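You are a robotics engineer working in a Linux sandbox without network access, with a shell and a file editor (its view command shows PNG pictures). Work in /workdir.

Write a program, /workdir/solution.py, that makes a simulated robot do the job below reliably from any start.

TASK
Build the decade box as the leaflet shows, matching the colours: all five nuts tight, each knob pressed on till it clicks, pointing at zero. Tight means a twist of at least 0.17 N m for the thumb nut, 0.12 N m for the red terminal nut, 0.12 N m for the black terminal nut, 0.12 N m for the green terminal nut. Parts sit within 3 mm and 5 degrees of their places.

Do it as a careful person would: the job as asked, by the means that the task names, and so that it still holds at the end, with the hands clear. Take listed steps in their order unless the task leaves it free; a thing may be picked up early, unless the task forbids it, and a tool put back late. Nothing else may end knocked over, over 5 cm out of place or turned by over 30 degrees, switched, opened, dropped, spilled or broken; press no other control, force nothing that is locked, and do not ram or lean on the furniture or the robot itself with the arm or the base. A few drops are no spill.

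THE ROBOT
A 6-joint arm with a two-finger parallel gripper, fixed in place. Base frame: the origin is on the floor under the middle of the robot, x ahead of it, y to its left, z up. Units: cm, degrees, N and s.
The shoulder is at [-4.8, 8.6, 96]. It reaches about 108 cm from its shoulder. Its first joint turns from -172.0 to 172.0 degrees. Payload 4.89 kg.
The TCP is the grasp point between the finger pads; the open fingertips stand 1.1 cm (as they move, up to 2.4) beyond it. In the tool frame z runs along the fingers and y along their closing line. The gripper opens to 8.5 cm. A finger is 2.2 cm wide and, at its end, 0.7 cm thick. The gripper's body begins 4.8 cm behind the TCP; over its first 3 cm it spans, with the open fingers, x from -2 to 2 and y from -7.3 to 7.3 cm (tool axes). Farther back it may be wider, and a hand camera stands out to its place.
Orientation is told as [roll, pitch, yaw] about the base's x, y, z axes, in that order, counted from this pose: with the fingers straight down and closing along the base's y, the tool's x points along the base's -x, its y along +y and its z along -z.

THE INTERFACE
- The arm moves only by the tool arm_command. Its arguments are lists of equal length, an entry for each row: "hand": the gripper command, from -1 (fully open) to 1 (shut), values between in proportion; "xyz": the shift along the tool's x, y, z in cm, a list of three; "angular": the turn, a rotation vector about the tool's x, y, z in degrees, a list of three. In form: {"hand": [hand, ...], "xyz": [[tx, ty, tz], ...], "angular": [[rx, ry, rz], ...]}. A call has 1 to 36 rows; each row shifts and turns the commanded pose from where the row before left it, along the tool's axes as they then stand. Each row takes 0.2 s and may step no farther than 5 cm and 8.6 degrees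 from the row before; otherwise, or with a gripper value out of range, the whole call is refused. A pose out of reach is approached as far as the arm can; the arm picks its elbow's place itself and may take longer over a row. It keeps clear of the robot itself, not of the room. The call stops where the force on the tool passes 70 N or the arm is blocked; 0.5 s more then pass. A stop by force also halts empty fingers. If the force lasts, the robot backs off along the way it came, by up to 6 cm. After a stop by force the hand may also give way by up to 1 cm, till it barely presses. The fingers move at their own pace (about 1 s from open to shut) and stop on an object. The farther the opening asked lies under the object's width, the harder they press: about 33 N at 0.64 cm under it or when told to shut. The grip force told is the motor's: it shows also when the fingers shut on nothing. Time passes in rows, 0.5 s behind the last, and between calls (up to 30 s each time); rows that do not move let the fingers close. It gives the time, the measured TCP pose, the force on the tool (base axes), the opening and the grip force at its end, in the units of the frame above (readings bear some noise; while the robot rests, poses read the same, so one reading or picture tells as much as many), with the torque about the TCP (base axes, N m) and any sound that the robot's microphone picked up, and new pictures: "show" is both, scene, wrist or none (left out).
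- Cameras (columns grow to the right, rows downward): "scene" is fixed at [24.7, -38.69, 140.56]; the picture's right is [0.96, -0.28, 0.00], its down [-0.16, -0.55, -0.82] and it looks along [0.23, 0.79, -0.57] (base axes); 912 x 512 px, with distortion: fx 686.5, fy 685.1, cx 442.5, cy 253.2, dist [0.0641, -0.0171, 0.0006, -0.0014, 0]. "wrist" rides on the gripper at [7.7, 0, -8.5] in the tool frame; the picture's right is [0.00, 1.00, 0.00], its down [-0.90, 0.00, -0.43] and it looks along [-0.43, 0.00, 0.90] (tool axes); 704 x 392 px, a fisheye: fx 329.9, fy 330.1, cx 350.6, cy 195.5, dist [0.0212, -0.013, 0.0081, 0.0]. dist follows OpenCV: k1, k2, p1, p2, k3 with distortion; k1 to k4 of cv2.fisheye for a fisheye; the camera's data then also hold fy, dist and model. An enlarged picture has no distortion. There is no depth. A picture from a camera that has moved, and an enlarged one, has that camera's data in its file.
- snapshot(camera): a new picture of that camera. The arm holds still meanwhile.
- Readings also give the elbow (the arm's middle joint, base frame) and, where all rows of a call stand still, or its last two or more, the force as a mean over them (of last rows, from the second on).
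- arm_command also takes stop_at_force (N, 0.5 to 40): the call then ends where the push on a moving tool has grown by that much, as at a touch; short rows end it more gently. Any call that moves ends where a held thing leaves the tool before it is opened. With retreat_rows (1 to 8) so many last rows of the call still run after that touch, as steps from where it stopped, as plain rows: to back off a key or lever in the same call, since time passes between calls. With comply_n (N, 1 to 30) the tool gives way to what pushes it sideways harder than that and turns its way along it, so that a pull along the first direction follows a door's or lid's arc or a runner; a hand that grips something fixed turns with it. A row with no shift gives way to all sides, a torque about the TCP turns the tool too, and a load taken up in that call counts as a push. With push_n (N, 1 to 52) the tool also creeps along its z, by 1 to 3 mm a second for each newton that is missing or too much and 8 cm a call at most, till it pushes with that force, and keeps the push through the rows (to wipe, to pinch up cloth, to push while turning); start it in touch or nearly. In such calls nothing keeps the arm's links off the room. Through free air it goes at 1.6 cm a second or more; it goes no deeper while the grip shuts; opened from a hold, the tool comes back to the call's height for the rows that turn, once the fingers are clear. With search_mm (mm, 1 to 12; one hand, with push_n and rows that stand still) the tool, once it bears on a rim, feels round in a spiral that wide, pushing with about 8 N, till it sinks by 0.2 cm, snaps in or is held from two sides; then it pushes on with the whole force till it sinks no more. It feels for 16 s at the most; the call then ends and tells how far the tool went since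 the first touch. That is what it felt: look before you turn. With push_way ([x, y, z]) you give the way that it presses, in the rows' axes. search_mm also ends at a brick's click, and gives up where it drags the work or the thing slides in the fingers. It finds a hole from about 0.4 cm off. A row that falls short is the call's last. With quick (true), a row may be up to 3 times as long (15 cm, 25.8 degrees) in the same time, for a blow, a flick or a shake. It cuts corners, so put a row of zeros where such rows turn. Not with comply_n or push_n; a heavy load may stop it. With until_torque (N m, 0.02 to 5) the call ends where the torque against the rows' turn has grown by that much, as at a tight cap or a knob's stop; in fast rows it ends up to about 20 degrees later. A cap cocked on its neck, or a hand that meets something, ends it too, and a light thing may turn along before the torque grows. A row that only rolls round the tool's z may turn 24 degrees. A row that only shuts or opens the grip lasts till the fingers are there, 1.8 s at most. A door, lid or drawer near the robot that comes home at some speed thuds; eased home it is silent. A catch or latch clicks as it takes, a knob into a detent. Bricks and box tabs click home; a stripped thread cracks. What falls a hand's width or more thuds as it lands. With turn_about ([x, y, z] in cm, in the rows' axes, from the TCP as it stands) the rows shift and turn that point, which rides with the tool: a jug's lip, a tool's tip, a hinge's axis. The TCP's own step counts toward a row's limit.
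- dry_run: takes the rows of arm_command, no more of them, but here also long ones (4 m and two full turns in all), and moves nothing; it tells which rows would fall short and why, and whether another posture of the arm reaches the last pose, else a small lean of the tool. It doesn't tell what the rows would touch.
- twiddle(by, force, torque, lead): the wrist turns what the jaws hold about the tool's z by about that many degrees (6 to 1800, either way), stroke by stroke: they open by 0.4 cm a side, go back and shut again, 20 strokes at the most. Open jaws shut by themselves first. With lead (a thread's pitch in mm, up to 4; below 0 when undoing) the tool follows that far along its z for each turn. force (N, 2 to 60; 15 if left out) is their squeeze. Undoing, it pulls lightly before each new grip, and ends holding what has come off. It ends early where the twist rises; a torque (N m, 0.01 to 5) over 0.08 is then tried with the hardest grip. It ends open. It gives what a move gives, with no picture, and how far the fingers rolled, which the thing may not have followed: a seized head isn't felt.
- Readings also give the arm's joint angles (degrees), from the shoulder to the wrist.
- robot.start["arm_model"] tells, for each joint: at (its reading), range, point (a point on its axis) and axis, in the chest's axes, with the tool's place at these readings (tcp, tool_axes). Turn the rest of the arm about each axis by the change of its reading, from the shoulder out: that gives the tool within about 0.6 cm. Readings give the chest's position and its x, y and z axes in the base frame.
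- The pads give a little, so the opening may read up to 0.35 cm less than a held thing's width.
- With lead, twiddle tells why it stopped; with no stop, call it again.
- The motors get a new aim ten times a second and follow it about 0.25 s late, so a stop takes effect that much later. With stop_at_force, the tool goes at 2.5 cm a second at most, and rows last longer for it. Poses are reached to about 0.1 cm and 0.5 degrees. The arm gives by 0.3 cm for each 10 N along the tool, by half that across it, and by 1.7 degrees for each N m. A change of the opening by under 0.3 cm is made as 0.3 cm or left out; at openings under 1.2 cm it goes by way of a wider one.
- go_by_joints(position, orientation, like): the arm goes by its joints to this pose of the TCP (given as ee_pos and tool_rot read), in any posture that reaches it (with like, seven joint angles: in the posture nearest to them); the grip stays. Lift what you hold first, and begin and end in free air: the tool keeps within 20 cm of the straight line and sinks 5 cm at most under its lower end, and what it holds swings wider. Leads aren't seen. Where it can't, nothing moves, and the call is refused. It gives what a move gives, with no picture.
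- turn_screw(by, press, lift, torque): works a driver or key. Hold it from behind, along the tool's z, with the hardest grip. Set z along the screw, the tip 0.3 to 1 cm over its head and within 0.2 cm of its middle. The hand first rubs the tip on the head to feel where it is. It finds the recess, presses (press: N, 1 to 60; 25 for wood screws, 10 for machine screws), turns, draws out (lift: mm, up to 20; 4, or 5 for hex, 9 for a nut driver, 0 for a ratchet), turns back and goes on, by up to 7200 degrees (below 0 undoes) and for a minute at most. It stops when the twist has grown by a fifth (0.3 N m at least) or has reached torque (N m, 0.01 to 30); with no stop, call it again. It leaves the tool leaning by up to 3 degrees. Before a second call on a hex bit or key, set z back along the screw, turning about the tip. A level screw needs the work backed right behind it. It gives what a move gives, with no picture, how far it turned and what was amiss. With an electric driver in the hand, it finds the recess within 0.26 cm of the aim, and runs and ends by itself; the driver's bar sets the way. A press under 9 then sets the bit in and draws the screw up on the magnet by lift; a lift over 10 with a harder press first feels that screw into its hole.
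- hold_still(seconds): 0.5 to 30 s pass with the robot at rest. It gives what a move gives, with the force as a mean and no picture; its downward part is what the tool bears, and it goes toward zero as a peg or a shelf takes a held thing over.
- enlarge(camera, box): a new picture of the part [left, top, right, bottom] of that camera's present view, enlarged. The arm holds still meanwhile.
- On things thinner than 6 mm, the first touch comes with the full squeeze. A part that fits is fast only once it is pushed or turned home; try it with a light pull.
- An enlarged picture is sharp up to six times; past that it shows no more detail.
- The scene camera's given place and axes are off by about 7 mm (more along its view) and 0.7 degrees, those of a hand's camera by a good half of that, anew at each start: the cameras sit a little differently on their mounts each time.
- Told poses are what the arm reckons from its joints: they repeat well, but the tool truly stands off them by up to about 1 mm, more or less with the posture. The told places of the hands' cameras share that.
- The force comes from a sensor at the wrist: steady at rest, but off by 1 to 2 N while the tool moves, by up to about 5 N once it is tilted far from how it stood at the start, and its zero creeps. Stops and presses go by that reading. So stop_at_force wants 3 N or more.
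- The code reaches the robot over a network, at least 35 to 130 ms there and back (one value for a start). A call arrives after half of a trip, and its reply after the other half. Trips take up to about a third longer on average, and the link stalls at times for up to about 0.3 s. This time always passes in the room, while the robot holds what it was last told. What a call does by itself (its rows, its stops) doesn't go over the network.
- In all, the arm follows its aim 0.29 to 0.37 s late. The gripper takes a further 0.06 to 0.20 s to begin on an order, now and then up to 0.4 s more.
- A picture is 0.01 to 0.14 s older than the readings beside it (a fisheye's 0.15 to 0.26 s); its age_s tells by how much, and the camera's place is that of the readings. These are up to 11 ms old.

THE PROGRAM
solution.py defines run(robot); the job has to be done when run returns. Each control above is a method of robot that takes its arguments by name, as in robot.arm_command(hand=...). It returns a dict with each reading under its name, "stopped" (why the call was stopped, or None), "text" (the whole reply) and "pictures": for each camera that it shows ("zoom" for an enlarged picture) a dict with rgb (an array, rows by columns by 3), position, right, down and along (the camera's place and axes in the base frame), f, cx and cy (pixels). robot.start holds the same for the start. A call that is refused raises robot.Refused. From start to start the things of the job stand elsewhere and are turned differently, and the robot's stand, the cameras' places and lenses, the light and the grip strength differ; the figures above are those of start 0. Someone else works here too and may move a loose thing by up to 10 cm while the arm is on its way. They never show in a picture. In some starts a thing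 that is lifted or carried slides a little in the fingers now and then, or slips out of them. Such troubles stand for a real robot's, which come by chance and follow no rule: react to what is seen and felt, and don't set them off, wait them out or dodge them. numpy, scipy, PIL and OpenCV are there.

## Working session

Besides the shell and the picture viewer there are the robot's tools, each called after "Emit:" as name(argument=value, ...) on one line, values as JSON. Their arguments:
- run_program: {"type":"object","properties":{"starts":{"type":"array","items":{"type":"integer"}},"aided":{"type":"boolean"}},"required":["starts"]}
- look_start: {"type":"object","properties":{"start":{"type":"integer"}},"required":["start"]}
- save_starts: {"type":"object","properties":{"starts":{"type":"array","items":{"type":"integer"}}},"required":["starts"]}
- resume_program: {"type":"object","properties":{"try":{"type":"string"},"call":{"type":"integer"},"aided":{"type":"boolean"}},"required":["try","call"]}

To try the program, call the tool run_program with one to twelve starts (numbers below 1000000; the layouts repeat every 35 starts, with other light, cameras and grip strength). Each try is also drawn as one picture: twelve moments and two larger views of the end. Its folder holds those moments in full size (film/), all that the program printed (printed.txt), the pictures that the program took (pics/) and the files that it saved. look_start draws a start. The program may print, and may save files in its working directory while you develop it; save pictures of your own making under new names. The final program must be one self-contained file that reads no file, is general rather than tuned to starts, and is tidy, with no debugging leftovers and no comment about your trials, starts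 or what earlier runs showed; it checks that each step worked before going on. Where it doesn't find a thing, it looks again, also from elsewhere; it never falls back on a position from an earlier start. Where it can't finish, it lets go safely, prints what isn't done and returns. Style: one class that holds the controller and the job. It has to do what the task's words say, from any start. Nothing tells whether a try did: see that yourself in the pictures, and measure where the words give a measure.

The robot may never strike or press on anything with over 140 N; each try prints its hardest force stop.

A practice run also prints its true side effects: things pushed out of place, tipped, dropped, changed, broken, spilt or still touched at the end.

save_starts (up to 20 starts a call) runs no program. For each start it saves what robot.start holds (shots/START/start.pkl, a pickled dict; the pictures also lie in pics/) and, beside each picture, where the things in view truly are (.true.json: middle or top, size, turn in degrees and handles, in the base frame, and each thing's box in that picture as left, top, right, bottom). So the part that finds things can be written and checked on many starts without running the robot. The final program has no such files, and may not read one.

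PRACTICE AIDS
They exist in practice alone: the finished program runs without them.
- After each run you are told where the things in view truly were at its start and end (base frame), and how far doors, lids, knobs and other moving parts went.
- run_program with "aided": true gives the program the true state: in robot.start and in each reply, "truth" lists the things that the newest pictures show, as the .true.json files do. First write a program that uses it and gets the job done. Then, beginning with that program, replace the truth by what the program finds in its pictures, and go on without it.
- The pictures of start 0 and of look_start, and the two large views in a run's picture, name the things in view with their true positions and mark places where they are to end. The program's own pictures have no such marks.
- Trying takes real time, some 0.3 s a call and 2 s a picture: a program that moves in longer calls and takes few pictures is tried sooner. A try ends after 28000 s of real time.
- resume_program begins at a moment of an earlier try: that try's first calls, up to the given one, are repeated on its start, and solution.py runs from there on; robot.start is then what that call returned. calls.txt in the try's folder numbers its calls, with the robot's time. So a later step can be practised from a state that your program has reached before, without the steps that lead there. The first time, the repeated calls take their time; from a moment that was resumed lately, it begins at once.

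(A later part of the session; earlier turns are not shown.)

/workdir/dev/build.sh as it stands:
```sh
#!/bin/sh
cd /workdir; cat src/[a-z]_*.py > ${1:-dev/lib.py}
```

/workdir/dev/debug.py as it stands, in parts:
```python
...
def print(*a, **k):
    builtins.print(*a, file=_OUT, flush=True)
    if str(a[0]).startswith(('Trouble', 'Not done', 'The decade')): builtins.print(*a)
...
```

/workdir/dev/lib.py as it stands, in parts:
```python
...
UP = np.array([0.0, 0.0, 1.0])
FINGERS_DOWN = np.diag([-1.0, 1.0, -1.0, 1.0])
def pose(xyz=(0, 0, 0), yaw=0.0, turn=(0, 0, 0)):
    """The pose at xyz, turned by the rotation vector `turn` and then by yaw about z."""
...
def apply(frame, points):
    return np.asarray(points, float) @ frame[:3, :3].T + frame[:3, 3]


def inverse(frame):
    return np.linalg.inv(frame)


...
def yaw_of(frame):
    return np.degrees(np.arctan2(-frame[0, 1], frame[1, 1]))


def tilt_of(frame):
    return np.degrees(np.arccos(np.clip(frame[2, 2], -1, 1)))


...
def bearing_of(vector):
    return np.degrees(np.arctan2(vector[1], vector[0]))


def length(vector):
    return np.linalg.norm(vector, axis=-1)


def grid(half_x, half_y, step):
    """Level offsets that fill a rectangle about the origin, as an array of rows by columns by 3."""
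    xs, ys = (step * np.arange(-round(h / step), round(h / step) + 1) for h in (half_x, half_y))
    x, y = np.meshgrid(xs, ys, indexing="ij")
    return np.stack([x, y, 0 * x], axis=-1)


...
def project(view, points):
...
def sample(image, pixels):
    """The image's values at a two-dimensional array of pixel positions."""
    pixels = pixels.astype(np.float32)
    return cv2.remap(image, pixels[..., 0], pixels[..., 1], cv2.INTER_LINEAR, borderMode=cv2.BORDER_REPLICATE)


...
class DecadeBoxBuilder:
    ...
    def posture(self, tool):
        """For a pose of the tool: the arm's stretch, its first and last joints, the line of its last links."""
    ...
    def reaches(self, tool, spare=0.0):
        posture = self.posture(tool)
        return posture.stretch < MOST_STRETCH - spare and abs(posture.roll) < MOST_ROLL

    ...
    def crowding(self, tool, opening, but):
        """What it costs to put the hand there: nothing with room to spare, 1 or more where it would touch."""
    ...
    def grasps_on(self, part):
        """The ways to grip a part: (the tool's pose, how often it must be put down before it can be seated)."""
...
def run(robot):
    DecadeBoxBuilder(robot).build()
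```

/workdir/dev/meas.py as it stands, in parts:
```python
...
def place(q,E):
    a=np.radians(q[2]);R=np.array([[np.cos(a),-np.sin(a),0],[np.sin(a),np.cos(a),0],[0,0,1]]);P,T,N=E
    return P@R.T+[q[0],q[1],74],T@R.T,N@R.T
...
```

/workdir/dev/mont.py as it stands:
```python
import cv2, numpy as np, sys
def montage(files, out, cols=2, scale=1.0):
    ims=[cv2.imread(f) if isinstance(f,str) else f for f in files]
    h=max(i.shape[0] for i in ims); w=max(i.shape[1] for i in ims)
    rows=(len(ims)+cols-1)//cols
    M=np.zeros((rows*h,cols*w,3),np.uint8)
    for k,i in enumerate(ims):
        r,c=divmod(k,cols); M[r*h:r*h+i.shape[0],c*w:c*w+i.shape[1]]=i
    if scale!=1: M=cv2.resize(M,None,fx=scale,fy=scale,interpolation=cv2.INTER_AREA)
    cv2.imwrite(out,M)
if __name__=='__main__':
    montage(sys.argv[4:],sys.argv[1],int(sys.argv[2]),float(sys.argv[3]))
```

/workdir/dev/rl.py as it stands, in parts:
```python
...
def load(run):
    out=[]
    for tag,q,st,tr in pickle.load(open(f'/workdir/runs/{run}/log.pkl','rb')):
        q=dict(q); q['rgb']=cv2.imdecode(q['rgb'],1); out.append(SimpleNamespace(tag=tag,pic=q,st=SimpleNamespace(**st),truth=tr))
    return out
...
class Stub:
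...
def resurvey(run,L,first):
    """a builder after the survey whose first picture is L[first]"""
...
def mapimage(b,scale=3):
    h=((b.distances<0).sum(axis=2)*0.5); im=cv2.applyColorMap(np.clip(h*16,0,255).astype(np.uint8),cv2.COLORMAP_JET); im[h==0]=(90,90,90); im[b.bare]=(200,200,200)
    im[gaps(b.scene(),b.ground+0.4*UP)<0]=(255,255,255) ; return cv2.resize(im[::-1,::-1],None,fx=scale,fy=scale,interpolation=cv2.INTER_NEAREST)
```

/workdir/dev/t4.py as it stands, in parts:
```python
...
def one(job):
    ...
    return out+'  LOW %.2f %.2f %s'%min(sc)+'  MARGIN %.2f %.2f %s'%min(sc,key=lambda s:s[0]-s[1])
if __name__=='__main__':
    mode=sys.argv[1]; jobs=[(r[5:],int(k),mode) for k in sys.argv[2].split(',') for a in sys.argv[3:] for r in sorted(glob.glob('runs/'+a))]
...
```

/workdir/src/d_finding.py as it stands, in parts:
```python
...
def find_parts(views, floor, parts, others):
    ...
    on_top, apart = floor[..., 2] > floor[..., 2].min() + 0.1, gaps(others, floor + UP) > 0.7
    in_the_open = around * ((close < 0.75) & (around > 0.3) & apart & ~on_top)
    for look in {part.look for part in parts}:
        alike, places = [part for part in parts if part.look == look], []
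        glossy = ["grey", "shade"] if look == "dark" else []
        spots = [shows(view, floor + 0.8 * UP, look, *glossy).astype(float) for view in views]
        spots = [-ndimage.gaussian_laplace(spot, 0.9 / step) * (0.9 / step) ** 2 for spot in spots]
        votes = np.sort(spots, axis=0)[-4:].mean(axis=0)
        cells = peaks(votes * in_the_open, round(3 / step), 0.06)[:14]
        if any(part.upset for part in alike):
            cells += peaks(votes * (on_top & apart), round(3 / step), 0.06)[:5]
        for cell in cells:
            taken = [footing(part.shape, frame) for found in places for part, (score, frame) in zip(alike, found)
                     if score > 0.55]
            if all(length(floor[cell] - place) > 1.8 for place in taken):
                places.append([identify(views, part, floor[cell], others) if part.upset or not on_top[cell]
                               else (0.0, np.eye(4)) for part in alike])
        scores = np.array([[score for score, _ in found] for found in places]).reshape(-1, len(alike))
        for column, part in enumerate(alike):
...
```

```bash
cd /workdir && cat > dev/_a.py <<'EOF'
from rl import *
import t4
_id=lib.identify; _m=lib.match; M=[]
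def m(*a):
    r=_m(*a); M.append(r[0]); return r
lib.match=m
def idn(views,part,place,others):
    del M[:]; r=_id(views,part,place,others)
    if part.name in WANT and M[0]>0.3: print('   ',part.name,place.round(1),np.round(M,2),'%.2f'%r[0],r[1][:3,3].round(1),'tilt %.0f'%tilt_of(r[1])); 
    if part.name in WANT[:1] and r[0]>0: BEST.append((r[0],r[1],views))
    return r
lib.identify=idn
pal=np.array([(145,134,112),(0,0,255),(0,255,255),(0,255,0),(255,0,0),(80,70,60),(0,0,0),(255,255,255),(255,0,255)],np.uint8); rows=[]
for job,WANT,c in((('018_start2',0,'none'),['red collar'],None),(('018_start15',0,'none'),['red collar'],None),(('019_start5',1,'fallen'),['black collar','black terminal nut'],(76.8,48.2,74))):
    BEST=[]; print(t4.one(job)); s,f,vs=max(BEST,key=lambda b:b[0]); ims=[]
    for v in vs:
        px=project(v,(f[:3,3] if c is None else np.array(c))+0.6*UP); x,y=np.clip(px,(20,20),(683,371)).astype(int)
        ims+=[cv2.resize(a[y-20:y+20,x-20:x+20],None,fx=3,fy=3,interpolation=cv2.INTER_NEAREST) for a in(np.clip(np.exp(v.logs)-25,0,255).astype(np.uint8)[...,::-1].copy(),pal[v.looks])]
    rows.append(np.hstack(ims))
cv2.imwrite('/tmp/a.png',np.vstack(rows))
EOF
python3 dev/_a.py
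```

```text
    red collar [78.5 14.  73.9] [0.66 0.66] 0.45 [78.4 14.1 73.9] tilt 0
    red collar [63.8 54.1 73.9] [0.4  0.41] 0.36 [63.7 54.7 73.9] tilt 0
    red collar [60.5 75.6 73.9] [0.52 0.52] 0.41 [60.7 75.7 73.9] tilt 0
    red collar [60.6 80.6 73.9] [0.52 0.52] 0.40 [60.7 80.3 73.9] tilt 0
    red collar [50.  11.7 73.9] [0.58 0.6 ] 0.51 [50.1 11.7 73.9] tilt 0
    red collar [45.4 58.2 73.9] [0.35 0.36] 0.31 [45.6 58.7 73.9] tilt 0
018_start2 0 16s  LOW 0.45 0.41 red collar  MARGIN 0.45 0.41 red collar
    red collar [79.  16.8 74. ] [0.66 0.66] 0.48 [79.2 16.4 74. ] tilt 0
    red collar [60.5 85.8 74. ] [0.52 0.52] 0.39 [60.5 85.8 74. ] tilt 0
    red collar [60.5 90.8 74. ] [0.51 0.52] 0.39 [60.5 90.4 74. ] tilt 0
    red collar [55.5 65.8 74. ] [0.39 0.39] 0.35 [55.6 66.  74. ] tilt 0
    red collar [42.5 18.3 74. ] [0.57 0.57] 0.52 [42.3 18.5 74. ] tilt 0
    red collar [77.5 41.8 74. ] [0.4 0.4] 0.31 [77.7 42.4 74. ] tilt 0
018_start15 0 15s  LOW 0.48 0.39 red collar  MARGIN 0.48 0.39 red collar
    black collar [72.9 33.4 74. ] [0.55 0.55] 0.46 [72.6 33.3 74. ] tilt 0
    black terminal nut [72.9 33.4 74. ] [0.62 0.71] 0.63 [71.6 33.9 74.8] tilt 90
    black collar [84.9 -6.6 74. ] [0.47 0.47] 0.37 [84.5 -6.5 74. ] tilt 0
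    black terminal nut [84.9 -6.6 74. ] [0.47 0.47] 0.37 [84.5 -6.7 74. ] tilt 0
    black collar [69.7 79.8 74. ] [0.55 0.56] 0.42 [70.1 80.6 74. ] tilt 0
    black terminal nut [69.7 79.8 74. ] [0.55 0.55] 0.42 [70.1 80.5 74. ] tilt 0
    black collar [64.3 -5.6 74. ] [0.5  0.53] 0.46 [64.4 -5.7 74. ] tilt 0
    black terminal nut [64.3 -5.6 74. ] [0.5 0.5] 0.42 [65.5 -6.4 74.5] tilt 93
019_start5 1 28s | black collar NONE  LOW 0.55 0.32 yellow knob  MARGIN 0.60 0.39 brass thumb nut
```

View /tmp/a.png

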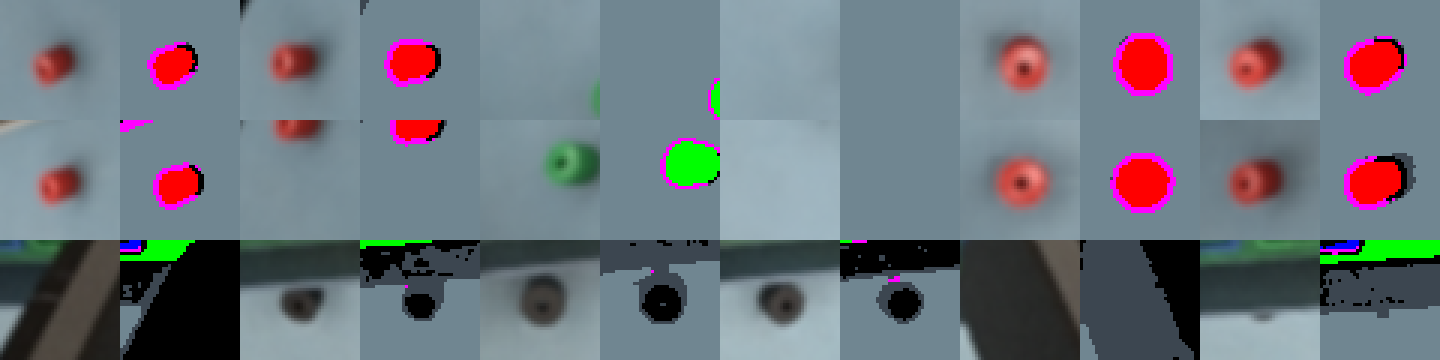

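```bash
cd /workdir && cat > dev/_a.py <<'EOF'
from rl import *
import t4
_p=lib.peaks; _fp=lib.find_parts
def fp(views,floor,parts,others):
    global F; F=floor; return _fp(views,floor,[p for p in parts if p.look=='dark'],others)
lib.find_parts=fp
def pk(score,spacing,least):
    r=_p(score,spacing,least)
    if least==0.06:
        print([(F[c][:2].round().tolist(),round(score[c],2)) for c in r[:30]]); c=np.unravel_index(length(F[...,:2]-(76.8,48.2)).argmin(),F.shape[:2]); print(score[c[0]-4:c[0]+5,c[1]-3:c[1]+4].round(2))
    return r
lib.peaks=pk
print(t4.one(('019_start5',1,'fallen'))[:30])
EOF
python3 dev/_a.py
```

```text
[([73.0, 33.0], np.float64(0.51)), ([54.0, 74.0], np.float64(0.43)), ([60.0, 76.0], np.float64(0.37)), ([59.0, 69.0], np.float64(0.36)), ([85.0, -7.0], np.float64(0.3)), ([55.0, 95.0], np.float64(0.28)), ([72.0, 76.0], np.float64(0.28)), ([52.0, 95.0], np.float64(0.27)), ([56.0, 91.0], np.float64(0.27)), ([70.0, 80.0], np.float64(0.27)), ([54.0, 80.0], np.float64(0.26)), ([53.0, 90.0], np.float64(0.25)), ([43.0, 73.0], np.float64(0.25)), ([64.0, -6.0], np.float64(0.24)), ([53.0, 85.0], np.float64(0.23)), ([83.0, 59.0], np.float64(0.23)), ([77.0, 48.0], np.float64(0.23)), ([49.0, 79.0], np.float64(0.23)), ([52.0, 80.0], np.float64(0.23)), ([43.0, 82.0], np.float64(0.22)), ([66.0, 39.0], np.float64(0.22)), ([50.0, 89.0], np.float64(0.22)), ([56.0, 86.0], np.float64(0.21)), ([81.0, 80.0], np.float64(0.19)), ([53.0, 106.0], np.float64(0.18)), ([62.0, 86.0], np.float64(0.17)), ([46.0, 88.0], np.float64(0.17)), ([70.0, 65.0], np.float64(0.17)), ([48.0, 87.0], np.float64(0.17)), ([61.0, 82.0], np.float64(0.17))]
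[[ 0.    0.    0.    0.    0.08  0.07  0.07]
 [ 0.04  0.05  0.06  0.08  0.07  0.05  0.04]
 [ 0.02  0.03  0.07  0.11  0.1   0.06  0.  ]
 [ 0.    0.    0.12  0.19  0.17  0.08  0.  ]
 [ 0.    0.06  0.16  0.23  0.2   0.09  0.  ]
 [ 0.    0.    0.11  0.17  0.14  0.05 -0.  ]
 [-0.   -0.    0.02  0.05  0.03 -0.   -0.  ]
 [ 0.   -0.   -0.   -0.   -0.   -0.   -0.  ]
 [ 0.    0.   -0.   -0.   -0.   -0.   -0.  ]]
[([64.0, 49.0], np.float64(0.37)), ([64.0, 43.0], np.float64(0.35)), ([63.0, 52.0], np.float64(0.31)), ([62.0, 58.0], np.float64(0.3)), ([62.0, 56.0], np.float64(0.29)), ([56.0, 40.0], np.float64(0.24)), ([54.0, 39.0], np.float64(0.21)), ([52.0, 43.0], np.float64(0.21)), ([65.0, 61.0], np.float64(0.2)), ([69.0, 44.0], np.float64(0.19)), ([55.0, 48.0], np.float64(0.18)), ([54.0, 52.0], np.float64(0.16)), ([55.0, 43.0], np.float64(0.15)), ([52.0, 57.0], np.float64(0.14)), ([47.0, 55.0], np.float64(0.13)), ([54.0, 57.0], np.float64(0.12)), ([55.0, 61.0], np.float64(0.12)), ([72.0, 44.0], np.float64(0.12)), ([49.0, 41.0], np.float64(0.11)), ([49.0, 46.0], np.float64(0.1)), ([73.0, 51.0], np.float64(0.1)), ([72.0, 42.0], np.float64(0.09)), ([71.0, 59.0], np.float64(0.09)), ([47.0, 60.0], np.float64(0.08)), ([67.0, 41.0], np.float64(0.08)), ([65.0, 58.0], np.float64(0.07)), ([49.0, 50.0], np.float64(0.07)), ([58.0, 41.0], np.float64(0.06)), ([74.0, 42.0], np.float64(0.06))]
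[[ 0.  0.  0.  0.  0.  0.  0.]
 [ 0.  0.  0.  0.  0.  0.  0.]
 [ 0.  0.  0.  0.  0.  0.  0.]
 [ 0.  0.  0.  0.  0.  0.  0.]
 [ 0.  0.  0.  0.  0.  0.  0.]
 [ 0.  0.  0.  0.  0.  0. -0.]
 [-0. -0.  0.  0.  0. -0. -0.]
 [ 0. -0. -0. -0. -0. -0. -0.]
 [ 0.  0. -0. -0. -0. -0. -0.]]
019_start5 1 8s | red deck NON
```

```bash
cd /workdir && sed -i 's/0.06)\[:14\]/0.06)[:30]/; s/0.06)\[:5\]/0.06)[:6]/' src/d_finding.py && dev/build.sh && cat > dev/_a.py <<'EOF'
from rl import *
import t4, glob, itertools, multiprocessing as mp
def job(j):
    _id=lib.identify; _m=lib.match; M=[]; T={}
    def m(*a):
        r=_m(*a); M.append(r[0]); return r
    def idn(views,part,place,others):
        del M[:]; r=_id(views,part,place,others)
        if r[0]>0: T.setdefault(part.look,{}).setdefault(id(part),(part,{}))[1][tuple(place)]=(M[1],2*r[0]-M[1],r[1])
        return r
    lib.match=m; lib.identify=idn; s=t4.one(j); lib.match=_m; lib.identify=_id; out=[]
    for w in (0,0.25,0.5):
        worst=[]
        for look,d in T.items():
            ps=[v[0] for v in d.values()]; places=sorted({k for v in d.values() for k in v[1]})
            S=np.array([[(1-w)*v[1][k][0]+w*v[1][k][1] if k in v[1] else 0 for v in d.values()] for k in places])
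            own=[next((i for i,k in enumerate(places) if k in v[1] and v[1][k][2] is v[0].pose),None) for v in d.values()]
            if None in own: continue
            tot=sum(S[r,c] for c,r in enumerate(own))
            for c,r in enumerate(own):
                X=S.copy()
                for i,k in enumerate(places):
                    if length(np.subtract(k,places[r]))<2: X[i,c]=-9
                a,b_=linear_sum_assignment(X,maximize=True); worst.append((tot-X[a,b_].sum(),ps[c].name))
        out.append('%.2f %s'%min(worst))
    return s.split('LOW')[0]+' || '.join(out)
if __name__=='__main__':
    for s in mp.Pool(2).imap(job,[(r[5:],0,'none') for r in sorted(glob.glob('runs/01[89]*'))]+[('019_start5',1,'fallen')]): print(s,flush=True)
EOF
OMP_NUM_THREADS=1 python3 dev/_a.py
```

```text
018_start0 0 15s  0.00 brass thumb nut || -0.00 brass thumb nut || 0.00 brass thumb nut
018_start1 0 15s  0.00 brass thumb nut || 0.00 brass thumb nut || -0.00 brass thumb nut
018_start10 0 18s  0.00 brass thumb nut || 0.00 brass thumb nut || 0.00 brass thumb nut
018_start15 0 17s  -0.01 green deck || -0.00 green deck || 0.00 brass thumb nut
018_start16 0 17s  0.00 brass thumb nut || -0.00 brass thumb nut || 0.00 brass thumb nut
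018_start19 0 16s  0.00 brass thumb nut || 0.00 brass thumb nut || 0.00 brass thumb nut
018_start2 0 17s  0.00 brass thumb nut || 0.00 brass thumb nut || 0.00 brass thumb nut
018_start3 0 16s  0.00 brass thumb nut || -0.00 brass thumb nut || 0.00 brass thumb nut
018_start4 0 17s  -0.00 green deck || 0.00 brass thumb nut || 0.00 brass thumb nut
018_start5 0 18s  -0.00 brass thumb nut || 0.00 brass thumb nut || 0.00 brass thumb nut
018_start6 0 17s  -0.00 brass thumb nut || 0.00 brass thumb nut || 0.00 brass thumb nut
018_start7 0 18s  0.00 brass thumb nut || 0.00 brass thumb nut || 0.00 brass thumb nut
019_start1 0 15s  -0.01 red deck || -0.00 red deck || 0.00 brass thumb nut
019_start3 0 16s  0.00 brass thumb nut || -0.00 brass thumb nut || 0.00 brass thumb nut
019_start5 0 19s  0.00 brass thumb nut || 0.00 brass thumb nut || 0.00 brass thumb nut
019_start6 0 16s  0.00 brass thumb nut || 0.00 brass thumb nut || 0.00 brass thumb nut
019_start8 0 16s  0.00 brass thumb nut || 0.00 brass thumb nut || 0.00 brass thumb nut
019_start9 0 17s  0.00 brass thumb nut || -0.00 brass thumb nut || 0.00 brass thumb nut
019_start5 1 32s  -0.00 brass thumb nut || -0.00 brass thumb nut || 0.00 brass thumb nut
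```

```bash
cd /workdir && python3 - <<'EOF'
s=open('dev/_a.py').read()
s=s.replace("if length(np.subtract(k,places[r]))<2: X[i,c]=-9","if any(length(np.subtract(k,places[r2]))<3.5 for c2,r2 in enumerate(own) if ps[c2].name==ps[c].name): X[i,c]=-9")
open('dev/_a.py','w').write(s)
EOF
OMP_NUM_THREADS=1 python3 dev/_a.py
```

```text
018_start0 0 15s  0.01 red collar || 0.09 red collar || 0.17 red collar
018_start1 0 16s  0.13 green collar || 0.14 red collar || 0.14 red collar
018_start10 0 19s  0.02 red deck || 0.02 red deck || 0.01 red deck
018_start15 0 17s  0.08 black collar || 0.10 red collar || 0.08 red collar
018_start16 0 18s  0.03 red deck || 0.02 red deck || 0.01 red deck
018_start19 0 18s  0.12 brass thumb nut || 0.11 red collar || 0.08 red collar
018_start2 0 16s  0.00 red deck || 0.00 red deck || 0.00 red deck
018_start3 0 16s  0.11 black collar || 0.16 red collar || 0.18 red collar
018_start4 0 17s  0.13 red collar || 0.18 brass thumb nut || 0.20 brass thumb nut
018_start5 0 18s  0.01 red deck || 0.01 red deck || 0.00 red deck
018_start6 0 18s  0.10 black collar || 0.18 black collar || 0.23 red terminal nut
018_start7 0 19s  0.13 red collar || 0.17 red collar || 0.21 red collar
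019_start1 0 15s  0.14 red collar || 0.16 red collar || 0.19 red collar
019_start3 0 17s  0.14 black collar || 0.21 red collar || 0.25 red collar
019_start5 0 19s  0.01 red deck || 0.01 red deck || 0.01 red deck
019_start6 0 17s  0.07 black collar || 0.15 black collar || 0.23 black collar
019_start8 0 16s  0.04 green collar || 0.13 green collar || 0.23 green collar
019_start9 0 17s  0.15 red collar || 0.18 red collar || 0.21 red collar
019_start5 1 32s  0.09 yellow knob || 0.13 black terminal nut || 0.12 black terminal nut
```

```bash
cd /workdir && cat > dev/_a.py <<'EOF'
from rl import *
import t4
_id=lib.identify
def idn(views,part,place,others):
    r=_id(views,part,place,others)
    if part.name=='red deck' and r[0]>0: print('   ',part.name,place.round(1),'%.2f'%r[0],r[1][:3,3].round(1))
    return r
lib.identify=idn
for j in('018_start2','018_start10'): print(t4.one((j,0,'none')))
# planning on the far cases
for run,first,name in(('018_start4',5,'blue knob'),('018_start16',5,'red deck')):
    L=load(run); b=resurvey(run,L,first); p=next(p for p in b.parts if p.name==name); out=[]
    for tool,det in b.grasps_on(p):
        if b.reaches(tool,0.3): out.append((b.crowding(tool,p.width+1.2,p),tilt_of(tool@FINGERS_DOWN),bearing_of(-tool[:3,2]),b.posture(tool).stretch,b.posture(tool).roll))
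    print(run,p.pose[:3,3],'site yaw %.0f'%yaw_of(b.site)); print(np.array(sorted(out)[:8]).round(2))
    cv2.imwrite(f'/tmp/m{run[-1]}.png',mapimage(b))
cv2.imwrite('/tmp/a.png',np.hstack([cv2.imread('/tmp/m4.png'),cv2.imread('/tmp/m6.png')]))
EOF
OMP_NUM_THREADS=1 python3 dev/_a.py
```

```text
    red deck [63.8 54.1 73.9] 0.35 [64.1 54.9 74. ]
    red deck [60.5 75.6 73.9] 0.25 [59.7 76.7 74. ]
    red deck [45.4 58.2 73.9] 0.61 [46.1 59.6 74. ]
    red deck [46.4 61.7 73.9] 0.61 [46.1 59.6 74. ]
018_start2 0 17s  LOW 0.45 0.41 red collar  MARGIN 0.45 0.41 red collar
    red deck [70.6 55.3 74.1] 0.36 [71.2 56.1 74.1]
    red deck [89.1 50.5 74.1] 0.68 [90.  51.4 74.1]
    red deck [92.5 51.8 74.1] 0.67 [90.  51.5 74.1]
018_start10 0 18s  LOW 0.61 0.41 brass thumb nut  MARGIN 0.75 0.60 black collar
    red deck [60.4 73.3 74.1] 0.35 [61.  74.4 74.1]
    red deck [78.7 66.3 74.1] 0.62 [80.  67.  74.1]
    red deck [82.2 67.2 74.1] 0.62 [80.  67.  74.1]
018_start4 [67.368 82.315 74.092] site yaw -1
[[   5.6    50.   -160.05   79.48 -158.39]
 [   7.94   40.   -160.05   80.39 -155.66]
 [  10.01   30.   -140.05   80.53    5.79]
 [  12.45   30.   -130.05   80.16   -4.13]
 [  17.9    30.   -120.05   80.15  -14.12]
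 [  18.96   50.   -110.05   76.64  159.85]
 [  19.8    40.   -110.05   78.06  157.27]
 [  20.18   50.   -100.05   77.6   150.25]]
    red deck [66.9 59.8 74.2] 0.35 [67.5 60.5 74.2]
    red deck [70.2 80.8 74.2] 0.32 [69.3 81.7 74.2]
    red deck [75.6 72.3 74.2] 0.60 [76.5 73.5 74.2]
    red deck [77.3 76.  74.2] 0.59 [76.5 73.5 74.2]
018_start16 [76.537 73.467 74.213] site yaw 6
[[   0.03   50.   -171.93   79.3  -153.9 ]
 [   0.42   30.   -161.93   80.85   20.59]
 [   0.84   30.   -151.93   79.97   10.5 ]
 [   1.01   40.   -161.93   78.72 -160.81]
 [   1.69   40.   -171.93   80.2  -150.84]
 [   2.09   30.   -141.93   79.43    0.54]
 [   8.78   30.   -131.93   79.25   -9.41]
 [  11.31   40.   -121.93   76.84  161.84]]
```

View /tmp/a.png

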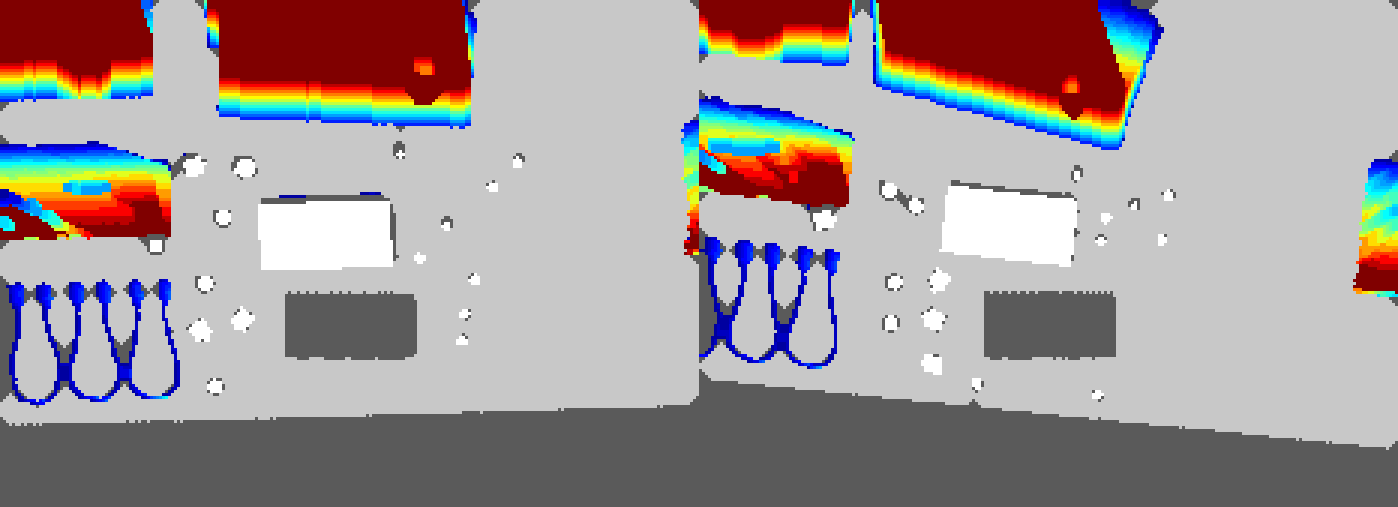

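```bash
cd /workdir && cat > dev/_a.py <<'EOF'
from rl import *
ims=[]
for k in(0,3,7):
    s=pickle.load(open(f'shots/{k}/start.pkl','rb')); b=DecadeBoxBuilder(Stub(k)); p=s['pictures']['scene']
    R=np.array([p['right'],p['down'],p['along']]); K=np.array([[p['f'],0,p['cx']],[0,p.get('fy',p['f']),p['cy']],[0,0,1]])
    def pr(P): return cv2.projectPoints((apply(b.tool,P)-p['position'])@R.T,np.zeros(3),np.zeros(3),K,np.array(p['dist'],float))[0].reshape(-1,2)
    # rectify onto the tool's x-z plane
    g=grid(14,12,0.05)[...,[0,2,1]]+[0,0,-8]; px=pr(g.reshape(-1,3)).reshape(*g.shape[:2],2)
    im=np.clip(sample(p['rgb'][...,::-1].copy(),px).transpose(1,0,2).astype(float)*1.8,0,255).astype(np.uint8).copy()
    for x in range(-14,15,2):
        for z in range(-20,5,2): cv2.circle(im,(int((x+14)/.05),int((z+20)/.05)),1 if x and z else 3,(0,255,255),-1)
    cv2.circle(im,(int((7.7+14)/.05),int((-8.5+20)/.05)),4,(0,0,255),-1); cv2.rectangle(im,(int(19.9/.05),int(9/.05)),(int(23.9/.05),int(13.2/.05)),(0,255,0))
    ims.append(im); print(apply(inverse(b.tool),p['position']))
cv2.imwrite('/tmp/a.png',np.hstack(ims))
EOF
python3 dev/_a.py
```

```text
[ -0.9  -82.49 -39.47]
[ 48.49 142.58 -51.69]
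[-38.11  59.16 -85.37]
```

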